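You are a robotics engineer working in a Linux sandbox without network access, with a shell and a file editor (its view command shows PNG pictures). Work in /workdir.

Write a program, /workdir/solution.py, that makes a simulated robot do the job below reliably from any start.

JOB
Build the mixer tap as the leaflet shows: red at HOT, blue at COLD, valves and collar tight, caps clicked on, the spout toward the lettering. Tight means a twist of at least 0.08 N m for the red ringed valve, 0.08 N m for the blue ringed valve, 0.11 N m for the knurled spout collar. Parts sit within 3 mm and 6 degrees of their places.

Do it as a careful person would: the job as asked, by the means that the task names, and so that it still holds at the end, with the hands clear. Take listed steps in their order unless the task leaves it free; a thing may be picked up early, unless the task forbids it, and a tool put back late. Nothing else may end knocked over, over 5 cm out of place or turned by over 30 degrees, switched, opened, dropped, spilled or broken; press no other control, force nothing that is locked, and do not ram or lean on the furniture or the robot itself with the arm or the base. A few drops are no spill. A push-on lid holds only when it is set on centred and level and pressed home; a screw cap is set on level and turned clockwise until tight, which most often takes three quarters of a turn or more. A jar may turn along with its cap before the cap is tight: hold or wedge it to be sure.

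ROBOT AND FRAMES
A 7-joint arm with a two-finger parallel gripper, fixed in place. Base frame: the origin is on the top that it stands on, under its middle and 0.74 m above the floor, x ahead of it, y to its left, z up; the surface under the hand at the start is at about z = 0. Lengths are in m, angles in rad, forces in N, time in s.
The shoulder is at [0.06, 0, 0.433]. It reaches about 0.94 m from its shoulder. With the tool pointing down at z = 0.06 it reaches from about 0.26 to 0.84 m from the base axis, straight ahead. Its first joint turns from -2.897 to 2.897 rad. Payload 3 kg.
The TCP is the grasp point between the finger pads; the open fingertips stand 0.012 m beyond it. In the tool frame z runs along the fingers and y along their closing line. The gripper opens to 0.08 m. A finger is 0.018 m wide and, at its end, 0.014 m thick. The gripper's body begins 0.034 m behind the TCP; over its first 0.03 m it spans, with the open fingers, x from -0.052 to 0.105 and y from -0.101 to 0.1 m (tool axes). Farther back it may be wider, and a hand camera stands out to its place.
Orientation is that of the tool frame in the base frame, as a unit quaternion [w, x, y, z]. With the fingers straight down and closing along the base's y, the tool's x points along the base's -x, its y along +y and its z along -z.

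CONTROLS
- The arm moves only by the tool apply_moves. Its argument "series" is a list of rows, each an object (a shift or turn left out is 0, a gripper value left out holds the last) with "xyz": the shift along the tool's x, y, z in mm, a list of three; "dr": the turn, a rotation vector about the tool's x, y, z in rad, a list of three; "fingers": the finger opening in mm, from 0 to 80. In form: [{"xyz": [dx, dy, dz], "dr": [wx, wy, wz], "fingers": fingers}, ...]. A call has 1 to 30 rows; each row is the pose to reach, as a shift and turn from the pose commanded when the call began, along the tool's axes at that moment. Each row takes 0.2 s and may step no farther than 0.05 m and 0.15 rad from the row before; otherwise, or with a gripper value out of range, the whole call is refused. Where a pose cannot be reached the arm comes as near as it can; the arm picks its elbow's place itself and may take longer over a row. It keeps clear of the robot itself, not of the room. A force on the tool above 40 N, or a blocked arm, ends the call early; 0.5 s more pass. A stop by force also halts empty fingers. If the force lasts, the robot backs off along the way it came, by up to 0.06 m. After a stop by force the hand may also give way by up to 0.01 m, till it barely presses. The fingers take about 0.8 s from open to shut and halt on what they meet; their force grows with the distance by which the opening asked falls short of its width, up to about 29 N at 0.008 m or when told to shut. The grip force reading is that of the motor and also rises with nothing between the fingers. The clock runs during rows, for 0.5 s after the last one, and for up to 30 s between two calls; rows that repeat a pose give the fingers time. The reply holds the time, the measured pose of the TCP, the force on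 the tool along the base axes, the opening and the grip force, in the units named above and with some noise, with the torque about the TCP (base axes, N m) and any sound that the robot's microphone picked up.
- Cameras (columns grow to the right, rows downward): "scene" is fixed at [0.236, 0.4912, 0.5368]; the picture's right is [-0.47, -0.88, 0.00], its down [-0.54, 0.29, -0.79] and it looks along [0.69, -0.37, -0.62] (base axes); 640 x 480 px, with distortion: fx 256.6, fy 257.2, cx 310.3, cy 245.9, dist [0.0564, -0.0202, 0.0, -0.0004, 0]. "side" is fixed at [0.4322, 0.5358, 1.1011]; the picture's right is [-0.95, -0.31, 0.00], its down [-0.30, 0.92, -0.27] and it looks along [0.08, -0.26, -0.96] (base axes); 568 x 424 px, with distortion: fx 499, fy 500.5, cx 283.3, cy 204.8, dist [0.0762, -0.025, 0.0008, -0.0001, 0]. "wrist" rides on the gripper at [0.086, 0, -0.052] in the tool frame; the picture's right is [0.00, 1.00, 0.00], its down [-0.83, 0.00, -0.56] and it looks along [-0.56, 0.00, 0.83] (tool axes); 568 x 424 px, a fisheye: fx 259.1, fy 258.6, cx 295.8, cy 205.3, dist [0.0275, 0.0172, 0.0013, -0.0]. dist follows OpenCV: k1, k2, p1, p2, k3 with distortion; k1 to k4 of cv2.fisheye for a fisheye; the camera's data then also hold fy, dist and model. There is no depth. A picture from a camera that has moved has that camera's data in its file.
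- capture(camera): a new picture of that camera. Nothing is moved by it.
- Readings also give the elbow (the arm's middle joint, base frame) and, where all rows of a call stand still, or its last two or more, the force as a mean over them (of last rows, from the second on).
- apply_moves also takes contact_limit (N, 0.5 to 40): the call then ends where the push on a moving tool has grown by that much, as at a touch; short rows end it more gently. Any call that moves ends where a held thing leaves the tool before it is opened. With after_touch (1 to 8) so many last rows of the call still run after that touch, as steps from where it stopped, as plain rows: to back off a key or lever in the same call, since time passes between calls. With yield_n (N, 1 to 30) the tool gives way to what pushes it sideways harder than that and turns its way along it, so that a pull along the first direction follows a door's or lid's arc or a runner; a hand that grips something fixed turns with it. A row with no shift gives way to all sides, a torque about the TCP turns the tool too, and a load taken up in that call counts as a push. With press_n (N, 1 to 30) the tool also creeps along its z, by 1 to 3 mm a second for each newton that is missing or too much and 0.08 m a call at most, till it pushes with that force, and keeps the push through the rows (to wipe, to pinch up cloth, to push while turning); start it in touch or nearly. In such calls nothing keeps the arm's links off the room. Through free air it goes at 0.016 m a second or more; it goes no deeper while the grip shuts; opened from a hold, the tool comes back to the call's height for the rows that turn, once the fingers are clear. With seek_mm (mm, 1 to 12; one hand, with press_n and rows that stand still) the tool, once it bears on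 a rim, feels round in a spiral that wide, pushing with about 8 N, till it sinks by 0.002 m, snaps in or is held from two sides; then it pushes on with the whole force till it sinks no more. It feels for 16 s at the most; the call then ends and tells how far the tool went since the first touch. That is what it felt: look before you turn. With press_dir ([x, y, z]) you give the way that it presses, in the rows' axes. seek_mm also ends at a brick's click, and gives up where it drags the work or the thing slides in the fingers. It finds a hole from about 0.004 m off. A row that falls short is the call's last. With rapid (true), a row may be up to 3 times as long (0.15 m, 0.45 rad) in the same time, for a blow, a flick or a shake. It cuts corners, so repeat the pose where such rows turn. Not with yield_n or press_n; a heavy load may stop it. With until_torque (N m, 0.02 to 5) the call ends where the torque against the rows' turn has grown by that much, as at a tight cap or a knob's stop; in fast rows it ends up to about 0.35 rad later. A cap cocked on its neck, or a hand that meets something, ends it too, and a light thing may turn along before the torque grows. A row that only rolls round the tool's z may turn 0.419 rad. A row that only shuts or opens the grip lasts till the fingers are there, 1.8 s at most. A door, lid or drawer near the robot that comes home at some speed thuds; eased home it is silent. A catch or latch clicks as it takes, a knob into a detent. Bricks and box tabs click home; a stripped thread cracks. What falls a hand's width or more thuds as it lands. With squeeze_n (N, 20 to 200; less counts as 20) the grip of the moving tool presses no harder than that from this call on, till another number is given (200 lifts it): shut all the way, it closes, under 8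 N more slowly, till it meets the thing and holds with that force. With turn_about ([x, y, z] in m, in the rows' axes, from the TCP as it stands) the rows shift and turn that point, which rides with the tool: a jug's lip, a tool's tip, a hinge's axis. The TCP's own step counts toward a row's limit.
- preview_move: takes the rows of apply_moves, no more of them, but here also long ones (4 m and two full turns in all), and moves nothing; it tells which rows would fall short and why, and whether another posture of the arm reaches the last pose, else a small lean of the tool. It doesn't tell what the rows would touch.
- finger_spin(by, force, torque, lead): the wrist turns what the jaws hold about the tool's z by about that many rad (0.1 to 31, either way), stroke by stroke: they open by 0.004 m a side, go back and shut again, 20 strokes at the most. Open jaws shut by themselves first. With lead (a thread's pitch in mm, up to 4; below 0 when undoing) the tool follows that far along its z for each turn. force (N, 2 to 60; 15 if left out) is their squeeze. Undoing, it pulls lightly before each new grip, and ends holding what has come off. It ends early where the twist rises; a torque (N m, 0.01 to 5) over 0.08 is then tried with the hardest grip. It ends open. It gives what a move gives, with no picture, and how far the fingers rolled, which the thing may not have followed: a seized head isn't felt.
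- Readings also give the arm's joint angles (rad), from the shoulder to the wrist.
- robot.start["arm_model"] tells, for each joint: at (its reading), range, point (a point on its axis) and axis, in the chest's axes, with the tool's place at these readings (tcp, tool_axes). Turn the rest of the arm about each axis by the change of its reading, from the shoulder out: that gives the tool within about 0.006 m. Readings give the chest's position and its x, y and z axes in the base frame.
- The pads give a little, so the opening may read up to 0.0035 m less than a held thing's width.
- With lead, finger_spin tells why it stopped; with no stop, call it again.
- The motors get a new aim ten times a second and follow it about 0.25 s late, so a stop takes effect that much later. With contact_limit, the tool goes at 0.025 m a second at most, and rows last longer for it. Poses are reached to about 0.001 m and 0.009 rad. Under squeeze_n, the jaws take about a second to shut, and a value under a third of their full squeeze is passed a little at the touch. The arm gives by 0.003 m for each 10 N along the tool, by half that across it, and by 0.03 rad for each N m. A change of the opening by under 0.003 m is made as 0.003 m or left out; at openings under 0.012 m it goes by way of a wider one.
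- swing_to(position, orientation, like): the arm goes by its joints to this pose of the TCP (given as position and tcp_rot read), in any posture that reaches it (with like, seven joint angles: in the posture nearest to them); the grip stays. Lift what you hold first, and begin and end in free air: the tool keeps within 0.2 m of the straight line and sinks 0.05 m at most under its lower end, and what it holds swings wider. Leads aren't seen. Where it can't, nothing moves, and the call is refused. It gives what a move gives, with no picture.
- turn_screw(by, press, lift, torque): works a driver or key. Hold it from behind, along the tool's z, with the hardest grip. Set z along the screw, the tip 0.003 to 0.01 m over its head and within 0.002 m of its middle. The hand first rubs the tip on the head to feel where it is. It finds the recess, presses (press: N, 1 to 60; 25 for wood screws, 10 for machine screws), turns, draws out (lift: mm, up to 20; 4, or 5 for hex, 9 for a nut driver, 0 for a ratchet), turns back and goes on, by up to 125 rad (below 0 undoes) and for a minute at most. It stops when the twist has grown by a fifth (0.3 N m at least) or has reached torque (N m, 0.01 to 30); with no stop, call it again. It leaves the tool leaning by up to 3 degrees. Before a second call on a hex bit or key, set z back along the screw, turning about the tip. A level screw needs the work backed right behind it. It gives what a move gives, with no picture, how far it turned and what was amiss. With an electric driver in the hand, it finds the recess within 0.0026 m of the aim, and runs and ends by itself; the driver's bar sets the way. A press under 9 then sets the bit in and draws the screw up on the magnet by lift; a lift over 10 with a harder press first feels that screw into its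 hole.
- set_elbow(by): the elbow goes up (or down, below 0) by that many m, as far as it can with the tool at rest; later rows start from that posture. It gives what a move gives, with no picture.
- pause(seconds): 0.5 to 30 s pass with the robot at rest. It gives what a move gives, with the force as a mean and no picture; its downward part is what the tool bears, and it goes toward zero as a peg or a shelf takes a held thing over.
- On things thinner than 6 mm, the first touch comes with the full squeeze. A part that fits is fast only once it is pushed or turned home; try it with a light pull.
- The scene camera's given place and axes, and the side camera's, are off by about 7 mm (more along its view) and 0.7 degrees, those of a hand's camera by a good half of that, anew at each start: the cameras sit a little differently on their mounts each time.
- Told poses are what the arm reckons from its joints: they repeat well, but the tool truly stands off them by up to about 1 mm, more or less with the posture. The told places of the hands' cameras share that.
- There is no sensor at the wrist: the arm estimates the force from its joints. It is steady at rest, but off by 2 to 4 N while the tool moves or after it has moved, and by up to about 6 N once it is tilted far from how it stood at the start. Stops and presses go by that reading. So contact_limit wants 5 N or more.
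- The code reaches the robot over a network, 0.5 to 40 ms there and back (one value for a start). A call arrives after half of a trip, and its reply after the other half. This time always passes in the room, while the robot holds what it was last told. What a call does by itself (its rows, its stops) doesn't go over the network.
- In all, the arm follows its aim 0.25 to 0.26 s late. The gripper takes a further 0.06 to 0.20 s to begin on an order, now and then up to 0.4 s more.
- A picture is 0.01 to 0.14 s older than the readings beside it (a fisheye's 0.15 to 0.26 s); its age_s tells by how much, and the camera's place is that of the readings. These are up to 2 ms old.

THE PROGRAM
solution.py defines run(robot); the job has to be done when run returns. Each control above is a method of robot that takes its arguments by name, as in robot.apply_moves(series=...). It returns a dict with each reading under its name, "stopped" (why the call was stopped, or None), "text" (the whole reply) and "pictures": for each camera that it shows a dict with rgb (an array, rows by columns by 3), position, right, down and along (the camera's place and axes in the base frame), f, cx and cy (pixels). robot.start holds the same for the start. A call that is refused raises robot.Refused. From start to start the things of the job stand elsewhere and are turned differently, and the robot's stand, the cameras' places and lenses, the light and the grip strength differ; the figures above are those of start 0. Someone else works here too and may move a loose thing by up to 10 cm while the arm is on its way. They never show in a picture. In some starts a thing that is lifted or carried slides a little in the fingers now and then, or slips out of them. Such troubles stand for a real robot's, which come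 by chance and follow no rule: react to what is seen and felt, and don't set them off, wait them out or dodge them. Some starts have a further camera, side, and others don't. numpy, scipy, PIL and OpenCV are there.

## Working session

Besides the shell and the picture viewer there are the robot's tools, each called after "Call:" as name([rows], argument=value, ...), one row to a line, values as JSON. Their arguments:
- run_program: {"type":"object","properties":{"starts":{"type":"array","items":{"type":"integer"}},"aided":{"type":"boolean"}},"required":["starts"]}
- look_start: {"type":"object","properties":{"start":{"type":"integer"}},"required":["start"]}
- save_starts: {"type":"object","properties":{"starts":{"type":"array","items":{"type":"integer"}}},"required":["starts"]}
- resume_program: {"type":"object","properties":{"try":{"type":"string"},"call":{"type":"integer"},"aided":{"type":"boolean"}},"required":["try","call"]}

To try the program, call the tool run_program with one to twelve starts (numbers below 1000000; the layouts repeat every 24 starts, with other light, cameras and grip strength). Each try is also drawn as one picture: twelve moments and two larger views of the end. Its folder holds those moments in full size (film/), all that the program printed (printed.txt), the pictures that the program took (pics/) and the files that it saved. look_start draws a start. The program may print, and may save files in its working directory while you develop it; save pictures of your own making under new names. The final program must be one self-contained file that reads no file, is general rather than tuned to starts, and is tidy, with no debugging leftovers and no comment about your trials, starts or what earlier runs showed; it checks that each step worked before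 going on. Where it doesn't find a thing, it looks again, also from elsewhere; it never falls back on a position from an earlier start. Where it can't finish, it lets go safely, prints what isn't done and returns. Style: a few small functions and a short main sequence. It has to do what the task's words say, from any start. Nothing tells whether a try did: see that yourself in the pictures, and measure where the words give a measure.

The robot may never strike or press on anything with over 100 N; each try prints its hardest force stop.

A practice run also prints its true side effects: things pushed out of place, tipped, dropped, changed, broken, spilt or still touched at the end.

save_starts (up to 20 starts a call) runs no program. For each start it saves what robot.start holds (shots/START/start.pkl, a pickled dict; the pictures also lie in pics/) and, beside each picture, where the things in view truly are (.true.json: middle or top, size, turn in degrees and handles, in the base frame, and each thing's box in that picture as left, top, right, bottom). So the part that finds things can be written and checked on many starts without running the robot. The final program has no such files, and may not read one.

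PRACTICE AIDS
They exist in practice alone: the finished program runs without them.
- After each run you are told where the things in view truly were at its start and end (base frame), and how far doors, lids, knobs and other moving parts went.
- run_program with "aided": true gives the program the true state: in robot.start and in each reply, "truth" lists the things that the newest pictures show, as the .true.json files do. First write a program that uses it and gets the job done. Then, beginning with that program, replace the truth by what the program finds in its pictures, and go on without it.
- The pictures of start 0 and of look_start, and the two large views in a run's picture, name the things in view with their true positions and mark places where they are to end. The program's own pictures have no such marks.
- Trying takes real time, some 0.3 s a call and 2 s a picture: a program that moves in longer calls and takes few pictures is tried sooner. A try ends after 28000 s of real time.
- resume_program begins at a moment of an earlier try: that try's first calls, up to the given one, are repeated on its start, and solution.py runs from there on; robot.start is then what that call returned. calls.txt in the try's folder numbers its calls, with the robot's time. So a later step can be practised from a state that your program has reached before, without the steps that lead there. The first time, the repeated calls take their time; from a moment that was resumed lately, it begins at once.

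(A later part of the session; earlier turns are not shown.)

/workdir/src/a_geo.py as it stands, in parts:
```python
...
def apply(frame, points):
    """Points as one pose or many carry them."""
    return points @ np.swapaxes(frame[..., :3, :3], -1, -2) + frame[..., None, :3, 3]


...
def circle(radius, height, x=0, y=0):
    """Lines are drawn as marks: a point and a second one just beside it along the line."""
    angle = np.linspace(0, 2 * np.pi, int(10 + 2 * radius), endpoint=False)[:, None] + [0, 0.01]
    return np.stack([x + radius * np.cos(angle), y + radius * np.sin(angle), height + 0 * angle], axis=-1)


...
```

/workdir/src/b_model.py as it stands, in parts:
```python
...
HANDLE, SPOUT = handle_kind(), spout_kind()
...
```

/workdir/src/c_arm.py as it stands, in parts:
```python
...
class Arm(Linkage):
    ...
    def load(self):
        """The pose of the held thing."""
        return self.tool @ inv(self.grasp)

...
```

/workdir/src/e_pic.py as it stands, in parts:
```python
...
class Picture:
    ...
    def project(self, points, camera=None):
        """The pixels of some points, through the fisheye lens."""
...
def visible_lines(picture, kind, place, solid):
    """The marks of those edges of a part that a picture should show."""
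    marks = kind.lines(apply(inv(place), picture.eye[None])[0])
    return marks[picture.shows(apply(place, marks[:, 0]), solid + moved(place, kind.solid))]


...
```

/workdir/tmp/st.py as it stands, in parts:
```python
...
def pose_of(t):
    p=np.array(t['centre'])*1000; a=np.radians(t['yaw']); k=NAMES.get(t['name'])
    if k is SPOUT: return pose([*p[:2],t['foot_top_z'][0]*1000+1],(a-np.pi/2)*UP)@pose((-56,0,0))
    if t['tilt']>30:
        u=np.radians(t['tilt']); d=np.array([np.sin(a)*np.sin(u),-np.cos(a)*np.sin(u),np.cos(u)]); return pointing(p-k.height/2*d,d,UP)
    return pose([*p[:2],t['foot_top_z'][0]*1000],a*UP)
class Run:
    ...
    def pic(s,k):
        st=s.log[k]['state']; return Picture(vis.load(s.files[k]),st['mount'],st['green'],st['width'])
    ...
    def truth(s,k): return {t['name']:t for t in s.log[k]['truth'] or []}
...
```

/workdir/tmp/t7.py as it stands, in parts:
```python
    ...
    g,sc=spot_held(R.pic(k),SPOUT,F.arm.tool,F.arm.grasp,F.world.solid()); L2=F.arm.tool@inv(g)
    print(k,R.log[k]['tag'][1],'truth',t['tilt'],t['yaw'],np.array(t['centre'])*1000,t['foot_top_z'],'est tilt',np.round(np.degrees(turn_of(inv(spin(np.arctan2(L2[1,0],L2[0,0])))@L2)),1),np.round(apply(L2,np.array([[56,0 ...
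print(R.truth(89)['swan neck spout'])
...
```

Call:
run_program(starts=[2,6,7,14,15,19,10,28], aided=true)

```text
start 2: the program ran to its end; ended at 307 s after 154 calls; force stops 0; side effects: none; picture: runs/063_start2/film.png
truly, at the start (base frame, m): valve shroud middle [0.468, 0.34, 0.012], turned 32.0 degrees; cross handle middle [0.839, 0.177, 0.009], turned 109.0 degrees; valve shroud middle [0.331, -0.104, 0.012], turned 106.0 degrees; cross handle middle [0.354, 0.216, 0.009], turned 94.0 degrees; spout bush middle [0.639, 0.379, 0.02], turned -57.0 degrees; swan neck spout middle [0.558, -0.086, 0.106], turned -45.0 degrees; red ringed valve middle [0.705, -0.039, 0.011], turned 94.0 degrees; red handle cap middle [0.778, 0.4, 0.007], turned 37.0 degrees; blue ringed valve middle [0.622, 0.05, 0.011], turned -40.0 degrees; blue handle cap middle [0.485, -0.023, 0.007], turned 147.0 degrees; knurled spout collar middle [0.356, -0.009, 0.014], turned 111.0 degrees
truly, at the end (base frame, m): valve shroud middle [0.468, 0.34, 0.012], turned 32.0 degrees; cross handle middle [0.839, 0.177, 0.009], turned 109.0 degrees; valve shroud middle [0.331, -0.104, 0.012], turned 106.0 degrees; cross handle middle [0.354, 0.216, 0.009], turned 94.0 degrees; spout bush middle [0.639, 0.379, 0.02], turned -57.0 degrees; swan neck spout middle [0.558, -0.085, 0.106], turned -45.0 degrees; red ringed valve middle [0.705, -0.039, 0.011], turned 94.0 degrees; red handle cap middle [0.474, 0.249, 0.007], turned -27.0 degrees; blue ringed valve middle [0.622, 0.05, 0.011], turned -40.0 degrees; blue handle cap middle [0.485, -0.023, 0.007], turned 147.0 degrees; knurled spout collar middle [0.356, -0.009, 0.014], turned 111.0 degrees
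OUT red cap 822 goal 884
OUT red cap 891 goal 884
FETCHED 0 | cpu 37

start 6: the program ran to its end; ended at 422 s after 206 calls; force stops 0; side effects: none; picture: runs/063_start6/film.png
truly, at the start (base frame, m): valve shroud middle [0.405, 0.422, 0.012], turned -67.0 degrees; cross handle middle [0.728, 0.254, 0.009], turned -144.0 degrees; valve shroud middle [0.288, -0.028, 0.012], turned 125.0 degrees; cross handle middle [0.353, 0.221, 0.009], turned 129.0 degrees; spout bush middle [0.786, 0.437, 0.02], turned -52.0 degrees; swan neck spout middle [0.452, -0.121, 0.106], turned -45.0 degrees; red ringed valve middle [0.646, 0.116, 0.011], turned 81.0 degrees; red handle cap middle [0.762, 0.37, 0.007], turned -35.0 degrees; blue ringed valve middle [0.545, 0.037, 0.011], turned -63.0 degrees; blue handle cap middle [0.378, -0.072, 0.007], turned 106.0 degrees; knurled spout collar middle [0.299, -0.187, 0.014], turned -61.0 degrees; leaflet middle [0.789, -0.073, 0.133], turned -137.0 degrees
truly, at the end (base frame, m): valve shroud middle [0.405, 0.422, 0.012], turned -67.0 degrees; cross handle middle [0.728, 0.254, 0.009], turned -144.0 degrees; valve shroud middle [0.288, -0.028, 0.012], turned 125.0 degrees; cross handle middle [0.353, 0.221, 0.009], turned 129.0 degrees; spout bush middle [0.539, 0.438, 0.02], turned -95.0 degrees; swan neck spout middle [0.452, -0.121, 0.106], turned -45.0 degrees; red ringed valve middle [0.646, 0.116, 0.011], turned 81.0 degrees; red handle cap middle [0.452, 0.298, 0.007], turned -96.0 degrees; blue ringed valve middle [0.545, 0.037, 0.011], turned -63.0 degrees; blue handle cap middle [0.378, -0.072, 0.007], turned 106.0 degrees; knurled spout collar middle [0.299, -0.187, 0.014], turned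 -61.0 degrees
OUT bush 847 goal 887
OUT bush 884 goal 887
FETCHED 0 | cpu 65

start 7: the program ran to its end; ended at 637 s after 319 calls; force stops 0; side effects: none; picture: runs/063_start7/film.png
truly, at the start (base frame, m): valve shroud middle [0.777, 0.121, 0.012], turned 138.0 degrees; cross handle middle [0.577, 0.389, 0.009], turned 174.0 degrees; valve shroud middle [0.396, -0.197, 0.012], turned 7.0 degrees; cross handle middle [0.522, 0.291, 0.009], turned 74.0 degrees; spout bush middle [0.827, 0.328, 0.02], turned -136.0 degrees; swan neck spout middle [0.522, -0.121, 0.106], turned -45.0 degrees; red ringed valve middle [0.704, 0.06, 0.051], turned -135.0 degrees; red handle cap middle [0.841, 0.285, 0.007], turned -146.0 degrees; blue ringed valve middle [0.7, -0.013, 0.011], turned 117.0 degrees; blue handle cap middle [0.362, 0.029, 0.007], turned -126.0 degrees; knurled spout collar middle [0.328, 0.099, 0.014], turned -161.0 degrees
truly, at the end (base frame, m): valve shroud middle [0.777, 0.121, 0.012], turned 138.0 degrees; cross handle middle [0.577, 0.389, 0.009], turned 174.0 degrees; valve shroud middle [0.396, -0.197, 0.012], turned 7.0 degrees; cross handle middle [0.522, 0.291, 0.009], turned 74.0 degrees; spout bush middle [0.382, -0.07, 0.02], turned 115.0 degrees; swan neck spout middle [0.523, -0.121, 0.106], turned -45.0 degrees; red ringed valve middle [0.704, 0.06, 0.051], turned -135.0 degrees; red handle cap middle [0.411, 0.242, 0.007], turned 64.0 degrees; blue ringed valve middle [0.7, -0.013, 0.011], turned 117.0 degrees; blue handle cap middle [0.362, 0.029, 0.007], turned -126.0 degrees; knurled spout collar middle [0.328, 0.099, 0.014], turned -161.0 degrees
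OUT bush 835 goal 922
OUT bush 892 goal 922
OUT bush 931 goal 922
FETCHED 0 | cpu 83

start 14: the program ran to its end; ended at 351 s after 196 calls; force stops 0; side effects: none; picture: runs/063_start14/film.png
truly, at the start (base frame, m): valve shroud middle [0.323, 0.242, 0.012], turned 112.0 degrees; cross handle middle [0.084, 0.324, 0.009], turned 13.0 degrees; valve shroud middle [0.44, 0.314, 0.012], turned -21.0 degrees; cross handle middle [0.537, 0.676, 0.009], turned -151.0 degrees; spout bush middle [0.411, 0.375, 0.02], turned -160.0 degrees; swan neck spout middle [0.397, 0.687, 0.106], turned 135.0 degrees; red ringed valve middle [0.246, 0.468, 0.011], turned 129.0 degrees; red handle cap middle [0.254, 0.222, 0.007], turned 161.0 degrees; blue ringed valve middle [0.285, 0.639, 0.011], turned 128.0 degrees; blue handle cap middle [0.474, 0.622, 0.007], turned 160.0 degrees; knurled spout collar middle [0.649, 0.497, 0.014], turned -38.0 degrees; leaflet middle [-0.019, 0.557, 0.133], turned 44.0 degrees
truly, at the end (base frame, m): valve shroud middle [0.323, 0.242, 0.012], turned 112.0 degrees; cross handle middle [0.084, 0.324, 0.009], turned 13.0 degrees; valve shroud middle [0.44, 0.314, 0.012], turned -21.0 degrees; cross handle middle [0.312, 0.126, 0.009], turned -47.0 degrees; spout bush middle [0.411, 0.375, 0.02], turned -160.0 degrees; swan neck spout middle [0.397, 0.687, 0.106], turned 135.0 degrees; red ringed valve middle [0.246, 0.468, 0.011], turned 129.0 degrees; red handle cap middle [0.254, 0.222, 0.007], turned 161.0 degrees; blue ringed valve middle [0.285, 0.639, 0.011], turned 128.0 degrees; blue handle cap middle [0.566, 0.381, 0.007], turned 130.0 degrees; knurled spout collar middle [0.649, 0.497, 0.014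], turned -38.0 degrees
OUT handle 826 goal 894
OUT handle 880 goal 894
FETCHED 0 | cpu 45

start 15: the program ran to its end; ended at 310 s after 158 calls; force stops 0; side effects: none; picture: runs/063_start15/film.png
truly, at the start (base frame, m): valve shroud middle [0.748, 0.239, 0.012], turned -135.0 degrees; cross handle middle [0.487, 0.427, 0.009], turned -123.0 degrees; valve shroud middle [0.252, 0.224, 0.012], turned 168.0 degrees; cross handle middle [0.346, 0.324, 0.009], turned 153.0 degrees; spout bush middle [0.748, 0.315, 0.02], turned -79.0 degrees; swan neck spout middle [0.487, -0.015, 0.106], turned -45.0 degrees; red ringed valve middle [0.679, 0.116, 0.011], turned -37.0 degrees; red handle cap middle [0.811, 0.361, 0.007], turned 22.0 degrees; blue ringed valve middle [0.619, 0.117, 0.051], turned -135.0 degrees; blue handle cap middle [0.349, 0.092, 0.007], turned 36.0 degrees; knurled spout collar middle [0.349, 0.021, 0.014], turned -140.0 degrees
truly, at the end (base frame, m): valve shroud middle [0.748, 0.239, 0.012], turned -135.0 degrees; cross handle middle [0.487, 0.427, 0.009], turned -123.0 degrees; valve shroud middle [0.252, 0.224, 0.012], turned 168.0 degrees; cross handle middle [0.346, 0.324, 0.009], turned 153.0 degrees; spout bush middle [0.748, 0.315, 0.02], turned -79.0 degrees; swan neck spout middle [0.487, -0.015, 0.106], turned -45.0 degrees; red ringed valve middle [0.679, 0.116, 0.011], turned -37.0 degrees; red handle cap middle [0.432, 0.346, 0.007], turned -61.0 degrees; blue ringed valve middle [0.619, 0.117, 0.051], turned -135.0 degrees; blue handle cap middle [0.349, 0.092, 0.007], turned 36.0 degrees; knurled spout collar middle [0.349, 0.021, 0.014], turned -140.0 degrees
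OUT red cap 834 goal 889
OUT red cap 895 goal 889
FETCHED 0 | cpu 38

start 19: the program ran to its end; ended at 766 s after 488 calls; force stops 0; side effects: none; picture: runs/063_start19/film.png
truly, at the start (base frame, m): valve shroud middle [0.43, 0.733, 0.012], turned -120.0 degrees; cross handle middle [0.241, 0.672, 0.009], turned -32.0 degrees; valve shroud middle [0.185, 0.388, 0.012], turned 127.0 degrees; cross handle middle [0.227, 0.078, 0.009], turned -3.0 degrees; spout bush middle [0.171, 0.536, 0.02], turned -33.0 degrees; swan neck spout middle [0.455, 0.184, 0.106], turned 0.0 degrees; red ringed valve middle [0.405, 0.4, 0.011], turned 3.0 degrees; red handle cap middle [0.397, 0.674, 0.007], turned -137.0 degrees; blue ringed valve middle [0.503, 0.31, 0.011], turned 162.0 degrees; blue handle cap middle [0.285, 0.156, 0.007], turned 8.0 degrees; knurled spout collar middle [0.363, -0.048, 0.014], turned 107.0 degrees
truly, at the end (base frame, m): valve shroud middle [0.119, 0.48, 0.012], turned 169.0 degrees; cross handle middle [0.241, 0.672, 0.009], turned -32.0 degrees; valve shroud middle [0.185, 0.388, 0.012], turned 127.0 degrees; cross handle middle [0.227, 0.078, 0.009], turned -3.0 degrees; spout bush middle [0.171, 0.536, 0.02], turned -33.0 degrees; swan neck spout middle [0.455, 0.184, 0.106], turned 0.0 degrees; red ringed valve middle [0.405, 0.4, 0.011], turned 3.0 degrees; red handle cap middle [0.121, 0.64, 0.007], turned -150.0 degrees; blue ringed valve middle [0.503, 0.31, 0.011], turned 162.0 degrees; blue handle cap middle [0.285, 0.156, 0.007], turned 8.0 degrees; knurled spout collar middle [0.363, -0.048, 0.014], turned 107.0 degrees
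OUT shroud 879 goal 918
OUT shroud 925 goal 918
fetch trouble the spout does not go on
FETCHED 1 | cpu 81

start 10: the program ran to its end; ended at 897 s after 685 calls; force stops 0; side effects: none; picture: runs/063_start10/film.png
truly, at the start (base frame, m): valve shroud middle [0.241, 0.072, 0.012], turned 129.0 degrees; cross handle middle [0.359, 0.125, 0.009], turned -63.0 degrees; valve shroud middle [0.833, 0.002, 0.012], turned 47.0 degrees; cross handle middle [0.646, -0.019, 0.009], turned -143.0 degrees; spout bush middle [0.503, -0.015, 0.02], turned 148.0 degrees; swan neck spout middle [0.816, 0.255, 0.106], turned 90.0 degrees; red ringed valve middle [0.615, 0.307, 0.011], turned 55.0 degrees; red handle cap middle [0.29, 0.213, 0.007], turned 149.0 degrees; blue ringed valve middle [0.63, 0.255, 0.051], turned 0.0 degrees; blue handle cap middle [0.851, 0.147, 0.007], turned -161.0 degrees; knurled spout collar middle [0.857, 0.2, 0.014], turned -7.0 degrees; leaflet middle [0.47, 0.45, 0.133], turned -1.0 degrees
truly, at the end (base frame, m): valve shroud middle [0.241, 0.072, 0.012], turned 129.0 degrees; cross handle middle [0.359, 0.125, 0.009], turned -63.0 degrees; valve shroud middle [0.833, 0.002, 0.012], turned 47.0 degrees; cross handle middle [0.646, -0.019, 0.009], turned -143.0 degrees; spout bush middle [0.503, -0.015, 0.02], turned 148.0 degrees; swan neck spout middle [0.97, 0.371, 0.012], turned -71.0 degrees; red ringed valve middle [0.615, 0.307, 0.011], turned 55.0 degrees; red handle cap middle [0.29, 0.213, 0.007], turned 149.0 degrees; blue ringed valve middle [0.63, 0.255, 0.051], turned 0.0 degrees; blue handle cap middle [0.448, -0.113, 0.007], turned -143.0 degrees; knurled spout collar middle [0.906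, 0.217, 0.014], turned -10.0 degrees; leaflet middle [0.47, 0.45, 0.133], turned -1.0 degrees
OUT collar 930 goal 923
fetch trouble the spout slipped out of the fingers
fetch trouble the blue cap slipped out of the fingers
fetch trouble the spout is nowhere to be seen | cpu 104

start 28: the program ran to its end; ended at 549 s after 378 calls; force stops 0; side effects: none; picture: runs/063_start28/film.png
truly, at the start (base frame, m): valve shroud middle [0.404, 0.18, 0.012], turned -82.0 degrees; cross handle middle [0.489, 0.085, 0.009], turned -51.0 degrees; valve shroud middle [0.696, 0.094, 0.012], turned -75.0 degrees; cross handle middle [0.658, 0.005, 0.009], turned -176.0 degrees; spout bush middle [0.269, 0.252, 0.02], turned -36.0 degrees; swan neck spout middle [0.816, 0.355, 0.106], turned 90.0 degrees; red ringed valve middle [0.52, 0.407, 0.011], turned 117.0 degrees; red handle cap middle [0.366, 0.365, 0.007], turned -136.0 degrees; blue ringed valve middle [0.698, 0.402, 0.011], turned -115.0 degrees; blue handle cap middle [0.847, 0.185, 0.007], turned 124.0 degrees; knurled spout collar middle [0.825, 0.002, 0.014], turned 76.0 degrees
truly, at the end (base frame, m): valve shroud middle [0.404, 0.18, 0.012], turned -82.0 degrees; cross handle middle [0.489, 0.085, 0.009], turned -51.0 degrees; valve shroud middle [0.696, 0.094, 0.012], turned -75.0 degrees; cross handle middle [0.658, 0.005, 0.009], turned -176.0 degrees; spout bush middle [0.269, 0.252, 0.02], turned -36.0 degrees; swan neck spout middle [0.829, 0.423, 0.019], turned -141.0 degrees; red ringed valve middle [0.52, 0.407, 0.011], turned 117.0 degrees; red handle cap middle [0.366, 0.365, 0.007], turned -136.0 degrees; blue ringed valve middle [0.698, 0.401, 0.012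], turned -114.0 degrees; blue handle cap middle [0.902, 0.206, 0.007], turned 126.0 degrees; knurled spout collar middle [0.825, 0.002, 0.014], turned 76.0 degrees; leaflet middle [0.512, 0.55, 0.133], turned 0.0 degrees
OUT blue cap 866 goal 903
fetch trouble there is no room to grip the blue cap
fetch trouble there is no room to grip the blue cap
fetch trouble there is no room to grip the blue cap | cpu 75
```

```bash
cd /workdir; for s in 28 19; do echo "== $s"; awk '/OUT/{f=1} f' runs/063_start$s/log.txt | grep -vE "DBG (aim|found|new|gone|refit)" | sed -e 's/np.float64//g' | cut -c1-150 | head -64; done
```

```text
== 28
OUT blue cap 808 goal 903
[17][18]DBG spout 0.59 [(0.58), (0.53)] [806. 355. 132.] [ 3.   0.6 -1.8]
DBG grip spout 20.7 22 cost 1.4 tilt 10 [ 0.7  1.2 -0.5  0.9  0.4  1.   0.3]
DBG elbow 99 46
[20]DBG hand 0.13 [-4.3 -0.3  1.6] [ 0.1 -1.4 -0. ]
DBG rake 1.4 0.8 [[-0.21, -0.21, 0.96], [813.71, 176.72, 9.0]] [ 0.39  0.72 -0.27  1.64  0.4   0.48  0.7 ]
[21]DBG hand 0.25 [11.7 -0.7 -5. ] [0.2 3.8 0. ]
[22]DBG hand 0.27 [12.3 -0.2 -5.3] [0.1 4.  0. ]
[23]DBG hand 0.13 [12.2  1.5 -5.2] [-0.5  3.9 -0. ]
DBG foot [-0.6  0.1 25.4] tilt 10 [ 0.5  1.1 -0.2  0.9  0.1  1.   0.5]
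[25]DBG hand 0.26 [15.5 -1.9 -6.8] [0.6 5.  0. ]
[26]DBG hand 0.28 [15.8  1.2 -6.9] [-0.4  5.1 -0. ]
[27]DBG hand 0.07 [16.9  2.4 -7.5] [-0.8  5.4  0. ]
DBG foot [ 0.9 -0.  24.3] tilt 10 [ 0.5  1.1 -0.1  0.9  0.   1.   0.5]
[29]DBG hand 0.26 [20.   0.7 -9.1] [-0.2  6.5 -0. ]
[30]DBG hand 0.21 [20.  -1.2 -9.1] [0.4 6.5 0. ]
[31]DBG hand 0.0 [-11.7  -3.3   4.1] [ 1.  -3.7 -0. ]
DBG foot [ 0.4  0.2 23.2] tilt 10 [ 0.5  1.1 -0.1  1.   0.   0.9  0.5]
[33]DBG hand 0.23 [ 23.9  -1.8 -11.2] [0.6 7.8 0. ]
[34]DBG hand 0.16 [ 25.5   1.6 -12.1] [-0.5  8.3 -0. ]
[35]DBG hand 0.05 [ 24.1  -1.3 -11.3] [ 0.4  7.8 -0. ]
DBG foot [ 0.1 -0.5 22.5] tilt 10 [ 0.5  1.1 -0.1  0.9  0.   1.   0.5]
[37]DBG hand 0.11 [ 26.5  -2.7 -12.7] [0.9 8.7 0. ]
[38]DBG hand 0.08 [13.6 -0.7 -5.9] [ 0.2  4.4 -0. ]
[39]DBG hand 0.04 [-3.  -3.3  1.1] [ 1.  -0.9 -0. ]
DBG foot [-0.6 -0.6 20.8] tilt 10 [ 0.5  1.1 -0.1  1.  -0.   0.9  0.5]
[41]DBG hand 0.11 [18.3 -1.9 -8.2] [0.6 5.9 0. ]
[42]DBG hand 0.08 [17.8 -2.5 -8. ] [ 0.8  5.8 -0. ]
[43]DBG hand -0.01 [-0.3 -4.9  0. ] [ 1.6 -0.1 -0. ]
DBG foot [-0.2  0.1 20.5] tilt 10 [ 0.5  1.1 -0.1  0.9 -0.   1.   0.5]
[45]DBG hand 0.03 [19.9 -1.1 -9. ] [0.4 6.4 0. ]
[46]DBG hand 0.08 [20.5 -2.9 -9.4] [0.9 6.6 0. ]
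[47]DBG hand -0.03 [ 0.4 -3.9 -0.2] [ 1.2  0.1 -0. ]
DBG foot [-0.3  0.9 18.3] tilt 10 [ 0.5  1.1 -0.1  0.9 -0.   1.   0.5]
[49]DBG hand 0.12 [ 24.   -2.1 -11.2] [ 0.7  7.8 -0. ]
[50]DBG hand 0.03 [-5.9  6.2  2.1] [-2.  -1.9 -0. ]
[51]DBG hand -0.03 [-24.5  -7.2   7.5] [ 2.2 -7.6  0. ]
DBG foot [-0.2 -0.2 17. ] tilt 10 [ 0.5  1.1 -0.   1.  -0.   0.9  0.5]
[53]DBG hand 0.01 [-18.6   6.8   6. ] [-2.1 -5.8 -0. ]
[54]DBG hand 0.06 [ 26.8  -3.3 -12.9] [1.1 8.8 0. ]
[55]DBG hand -0.03 [-0.5  3.5  0.2] [-1.1 -0.1  0. ]
DBG foot [ 0.5 -0.2 16.6] tilt 10 [ 0.5  1.1 -0.   0.9 -0.1  1.   0.5]
[57]DBG hand -0.03 [-11.5   4.9   4. ] [-1.5 -3.6  0. ]
[58]DBG hand 0.05 [ 2.6  2.3 -1. ] [-0.7  0.8 -0. ]
[59]DBG hand -0.04 [-5.  -6.4  1.8] [ 2.  -1.6  0. ]
DBG foot [ 0.6  0.1 15. ] tilt 10 [ 0.5  1.1 -0.   1.  -0.1  0.9  0.5]
[61]DBG hand -0.02 [-12.8   5.4   4.4] [-1.7 -4.   0. ]
[62]DBG hand 0.07 [ 1.4  1.9 -0.5] [-0.6  0.4  0. ]
[63]DBG hand -0.04 [ 1.9  2.6 -0.8] [-0.8  0.6  0. ]
DBG foot [-0.6  1.2 13.1] tilt 10 [ 0.5  1.1 -0.   0.9 -0.1  0.9  0.5]
OUT blue cap 866 goal 903
[66][67]DBG spout 0.34 [(0.32), (0.31)] [807. 343. 130.] [ -3.3 -11.    0.1]
[68]DBG spout 0.3 [(0.33), (0.19)] [808. 342. 130.] [ -2.4 -12.5  -0.8]
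[69][70]DBG spouts [(0.28), (0.42), (0.57)]
[71][72]DBG spout 0.59 [(0.57), (0.58)] [841. 453.  12.] [-0.7  2.9  0. ]
OUT blue cap 866 goal 903
[74][75]DBG spout 0.58 [(0.58), (0.54)] [842. 453.  12.] [0.9 0.1 0. ]
OUT blue cap 866 goal 903
[77][78]DBG spout 0.6 [(0.59), (0.57)] [841. 453.  12.] [-0.9  0.2  0. ]
DBG plan inf inf
DBG slide plan inf
[80][81]DBG spout 0.59 [(0.58), (0.56)] [842. 452.  12.] [ 0.7 -0.6  0. ]
fetch trouble there is no room to grip the blue cap
DBG plan inf inf
== 19
OUT shroud 821 goal 918
[17][18]DBG spout 0.58 [(0.59), (0.5)] [454. 195. 132.] [ 0.4 -1.4 -1.4]
DBG grip spout 20.8 22 cost 1.6 tilt 10 [ 0.6  0.2 -0.1  2.6  0.6  0.3  1.5]
[20]DBG hand 0.28 [ 0.7  0.6 -0. ] [-0.2  0.2  0. ]
DBG rake 1.6 1.0 [[-0.01, -0.01, 1.0], [425.84, 681.1, 9.0]] [ 0.66  0.8   0.56  1.53 -0.61  0.81 -2.49]
[21]DBG hand 0.52 [11.2 -6.3 -0.8] [1.9 3.3 0. ]
DBG foot [0.1 0.4 4.5] tilt 6 [ 0.8  0.2 -0.3  2.6  0.4  0.3  1.7]
OUT shroud 879 goal 918
[24][25]DBG spout 0.59 [(0.6), (0.5)] [453. 195. 132.] [-0.5  5.5  1.8]
DBG grip spout 20.8 22 cost 1.5 tilt 21 [0.1 0.2 0.3 2.6 1.  0.3 1.1]
DBG elbow 109 45
[27]DBG hand 0.5 [ 7.4 -1.5  0.7] [ 0.5  2.2 -0. ]
DBG rake 1.5 0.4 [[-0.0, -0.04, 1.0], [415.87, 745.87, 9.0]] [ 0.87  0.85  0.32  1.4  -0.35  0.63 -3.02]
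[28]DBG hand 0.64 [2.  2.6 0.2] [-0.8  0.6 -0. ]
DBG foot [1.2 0.6 4.1] tilt 15 [ 0.9  0.2 -0.4  2.6  0.9  0.4  1.3]
OUT shroud 925 goal 918
DBG plan inf inf
DBG slide plan inf
[30][31]DBG spout 0.58 [(0.59), (0.51)] [454. 194. 131.] [-0.1  4.2  1. ]
DBG grip spout 20.8 22 cost 3.4 tilt 12 [ 1.   0.2 -0.5  2.6  0.8  0.4  1.3]
[33]DBG hand 0.04 [26.4  2.7 -2.2] [-0.8  7.8  0. ]
DBG rake 3.4 3.1 [[-0.21, -0.52, 0.83], [480.73, 881.79, 9.0]] [ 1.16  1.12 -0.    1.06 -0.44  0.39 -1.17]
[34]DBG hand 0.11 [ 2.5  1.6 -0.1] [-0.5  0.7  0. ]
[35]DBG hand 0.05 [ 1.4 -1.5 -0. ] [0.4 0.4 0. ]
[36]DBG hand 0.02 [ 3.9  2.1 -0.1] [-0.6  1.2  0. ]
DBG foot [ 2.1  0.2 25.9] tilt 10 [ 1.   0.1 -0.5  2.6  0.5  0.4  1.6]
[38]DBG hand 0.1 [ 1.6  0.9 -0. ] [-0.3  0.5 -0. ]
[39]DBG hand 0.12 [-1.6 -0.6  0. ] [ 0.2 -0.5 -0. ]
[40]DBG hand 0.04 [ 1.8  1.1 -0. ] [-0.3  0.5 -0. ]
DBG foot [ 0.   0.3 25.4] tilt 10 [ 0.9  0.1 -0.4  2.6  0.5  0.4  1.6]
[42]DBG hand 0.16 [ 3.2 -0.5 -0.1] [0.1 0.9 0. ]
[43]DBG hand 0.08 [ 0.4 -1.9 -0. ] [ 0.5  0.1 -0. ]
[44]DBG hand 0.0 [ 3.6  0.  -0.1] [-0.   1.1 -0. ]
DBG foot [ 0.9 -0.  25.4] tilt 10 [ 0.8  0.1 -0.3  2.6  0.5  0.4  1.6]
[46]DBG hand 0.09 [ 4.  -1.  -0.1] [0.3 1.2 0. ]
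[47]DBG hand 0.1 [ 1.5 -1.9 -0. ] [0.6 0.4 0. ]
[48]DBG hand 0.06 [-0.6 -1.7  0. ] [ 0.5 -0.2  0. ]
DBG foot [ 0.1  0.  29.4] tilt 10 [ 0.7  0.1 -0.2  2.6  0.5  0.4  1.6]
[50]DBG hand 0.58 [28.2  4.3 -2.5] [-1.3  8.3 -0. ]
[51][52]DBG hand 0.66 [-0.4  0.4  0.1] [-0.1 -0.1 -0. ]
DBG foot [ 0.4 -0.2 35.4] tilt 2 [ 0.7  0.1 -0.2  2.6  0.1  0.5  1.9]
[54]DBG hand 0.68 [ 1.5 -2.6 -0.2] [0.8 0.4 0. ]
DBG foot [-1.  -2.5 35.1] tilt 2 [ 0.7  0.1 -0.2  2.6  0.1  0.5  2. ]
[56]DBG hand 0.65 [-1.4 -0.7  0.2] [ 0.2 -0.4  0. ]
DBG foot [-0.9 -3.  34.6] tilt 2 [ 0.6  0.1 -0.2  2.6  0.1  0.5  1.9]
[58]DBG hand 0.68 [ 1.6  1.2 -0.3] [-0.3  0.5 -0. ]
DBG foot [-0.2  1.7 34.2] tilt 2 [ 0.6  0.1 -0.1  2.6  0.1  0.5  2. ]
[60]DBG hand 0.66 [-0.6 -2.2  0.1] [ 0.7 -0.2  0. ]
DBG foot [-0.5 -0.3 34.3] tilt 2 [ 0.6  0.1 -0.1  2.6  0.1  0.5  2. ]
[62]DBG hand 0.67 [ 1.3 -0.4 -0.2] [0.1 0.4 0. ]
DBG foot [-0.  -0.5 34.3] tilt 1 [ 0.5  0.1 -0.1  2.6  0.1  0.5  2. ]
[64]DBG hand 0.76 [ 1.2  0.1 -0.2] [-0.   0.4 -0. ]
DBG foot [-0.3 -1.4 34. ] tilt 1 [ 0.5  0.1 -0.1  2.6  0.1  0.5  2. ]
fetch trouble the spout does not go on
[66]DBG hand 0.74 [ 1.2 -0.  -0.2] [0.  0.4 0. ]
DBG foot [0.1 1.  3.9] tilt 1 [ 0.5  0.2 -0.   2.6  0.1  0.4  2. ]
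DBG plan inf inf
DBG slide plan inf
[69][70]DBG spout 0.6 [(0.61), (0.52)] [454. 195. 131.] [0.  5.3 0.7]
DBG grip spout 20.8 22 cost 3.1 tilt 20 [-0.   0.2  0.5  2.6  0.8  0.3  1.2]
[72]DBG hand 0.53 [-3.2  2.6 -0.4] [-0.8 -0.9 -0. ]
DBG rake 3.1 2.0 [[0.01, -0.42, 0.91], [470.94, 876.14, 9.0]] [ 0.9   1.21  0.46  0.9  -0.81  0.62 -1.55]
[73]DBG hand 0.61 [ 2.1 -1.9  0.3] [0.6 0.6 0. ]
DBG foot [ 0.5  1.2 -1.8] tilt 18 [0.3 0.2 0.2 2.6 0.8 0.3 1.3]
```

```bash
cd /workdir/tmp; cat > t65.py <<'EOF'
from st import *
ims=[]
for a in sys.argv[1:]:
    run,ks=a.split(':'); R=Run(run)
    for k in map(int,ks.split(',')):
        st=R.log[k]['state']; p=R.pic(k); im=vis.load(R.files[k])['rgb'].copy(); L=st['tool']@inv(st['grasp'])
        t=R.truth(k).get('swan neck spout')
        print(run,k,'est mid',np.round(apply(L,np.array([[55.5,0,100.5]]))[0],1),'est tilt',round(np.degrees(np.arccos(min(1,L[2,2]))),1),t and (np.round(1000*np.array(t['centre'])),t['tilt'],t['yaw'],t['foot_top_z']))
        big=cv2.resize(im[90:400,200:390],None,fx=2,fy=2,interpolation=cv2.INTER_CUBIC)
        for q in p.project(apply(L,visible_lines(p,SPOUT,L,[])[:,0])): cv2.circle(big,(int((q[0]-200+.25)*2*8),int((q[1]-90+.25)*2*8)),5,(255,255,0),-1,cv2.LINE_AA,3)
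        cv2.putText(big,f'{run[-2:]}:{k}',(5,20),0,.7,(255,255,0),2); ims.append(big)
cv2.imwrite('a.png',np.hstack(ims)[...,::-1])
EOF
python3 t65.py 063_start28:20,21,26 063_start19:33,34
```

```text
063_start28 20 est mid [831.1 116.  155.1] est tilt 16.7 (array([829., 118., 157.]), 17, 45.0, [0.055, 0.259])
063_start28 21 est mid [854.2 274.4 160. ] est tilt 0.6 (array([849., 275., 161.]), 3, 90.0, [0.057, 0.266])
063_start28 26 est mid [856.3 193.7 158.9] est tilt 0.3 (array([850., 194., 160.]), 4, 90.0, [0.054, 0.265])
063_start19 33 est mid [406.3 850.1 141.4] est tilt 34.3 (array([423., 845., 139.]), 35, -113.0, [0.04, 0.237])
063_start19 34 est mid [533.3 184.7 157.2] est tilt 0.2 (array([540., 201., 154.]), 9, 0.0, [0.043, 0.264])
```

View /workdir/tmp/a.png

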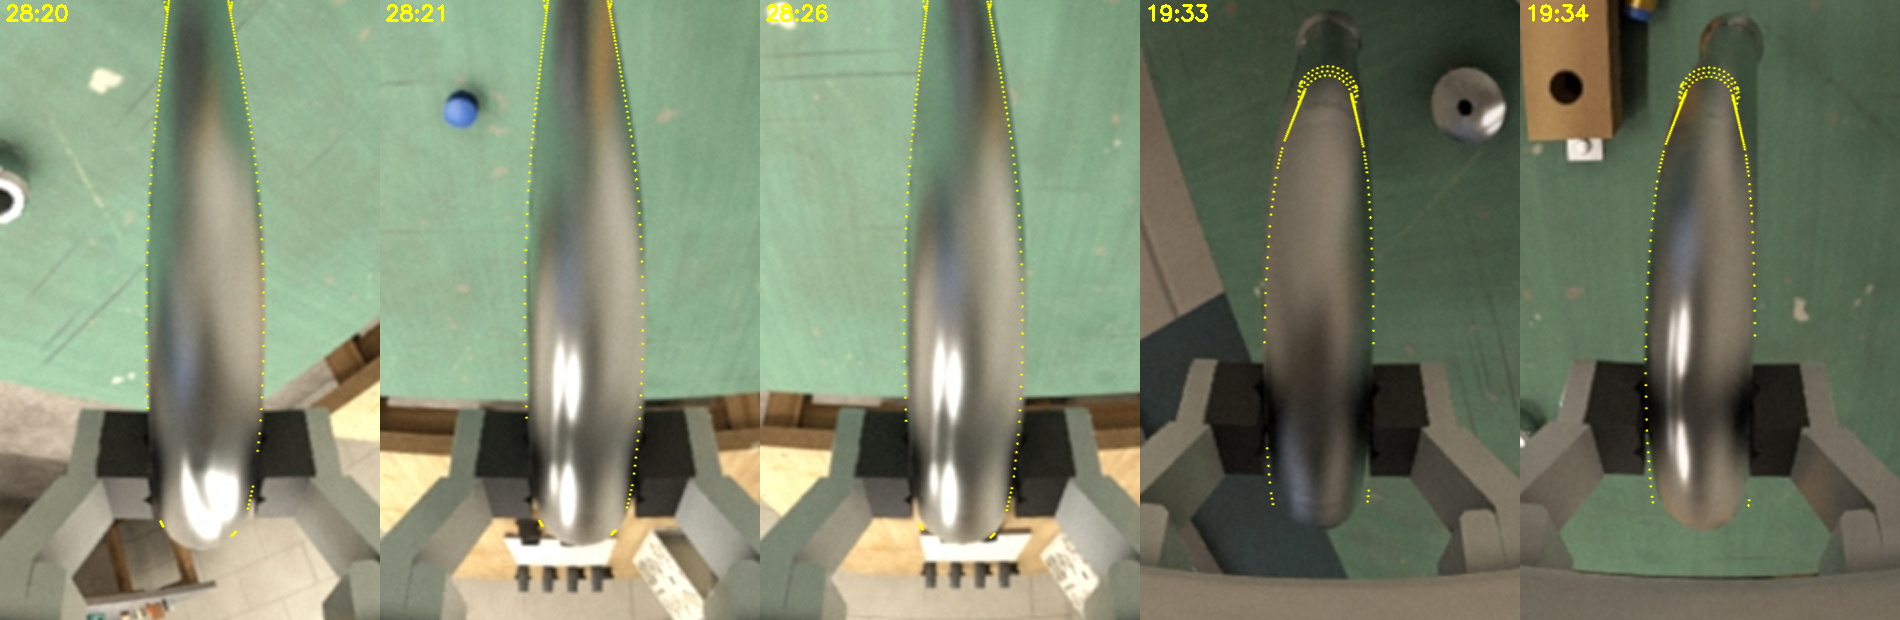

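```bash
cd /workdir; ls; ls src; wc -l src/*; cat src/build.sh
```

```text
__pycache__
pics
runs
shots
solution.py
src
src_bak_041
src_bak_043
src_bak_045
src_bak_046
src_bak_053
src_bak_056
src_bak_057
src_bak_059
src_bak_061
src_v1
start0
tmp
a_geo.py
b_model.py
build.sh
c_arm.py
d_plan.py
e_eyes.py
e_pic.py
e_see.py
f_job.py
x_aided.py
x_collect.py
x_rec.py
   187 src/a_geo.py
   252 src/b_model.py
     8 src/build.sh
   311 src/c_arm.py
   200 src/d_plan.py
   247 src/e_eyes.py
   206 src/e_pic.py
   282 src/e_see.py
   465 src/f_job.py
    54 src/x_aided.py
    19 src/x_collect.py
    35 src/x_rec.py
  2266 total
#!/bin/bash
cd /workdir/src
case $1 in
 aided) cat a_geo.py b_model.py c_arm.py d_plan.py x_aided.py f_job.py x_rec.py > ../solution.py;;
 dev) cat a_geo.py b_model.py c_arm.py d_plan.py e_pic.py e_see.py e_eyes.py f_job.py x_rec.py > ../solution.py;;
 final) cat a_geo.py b_model.py c_arm.py d_plan.py e_pic.py e_see.py e_eyes.py f_job.py | grep -v 'print("DBG' > ../solution.py;;
esac
python3 -m py_compile ../solution.py && wc -l ../solution.py
```

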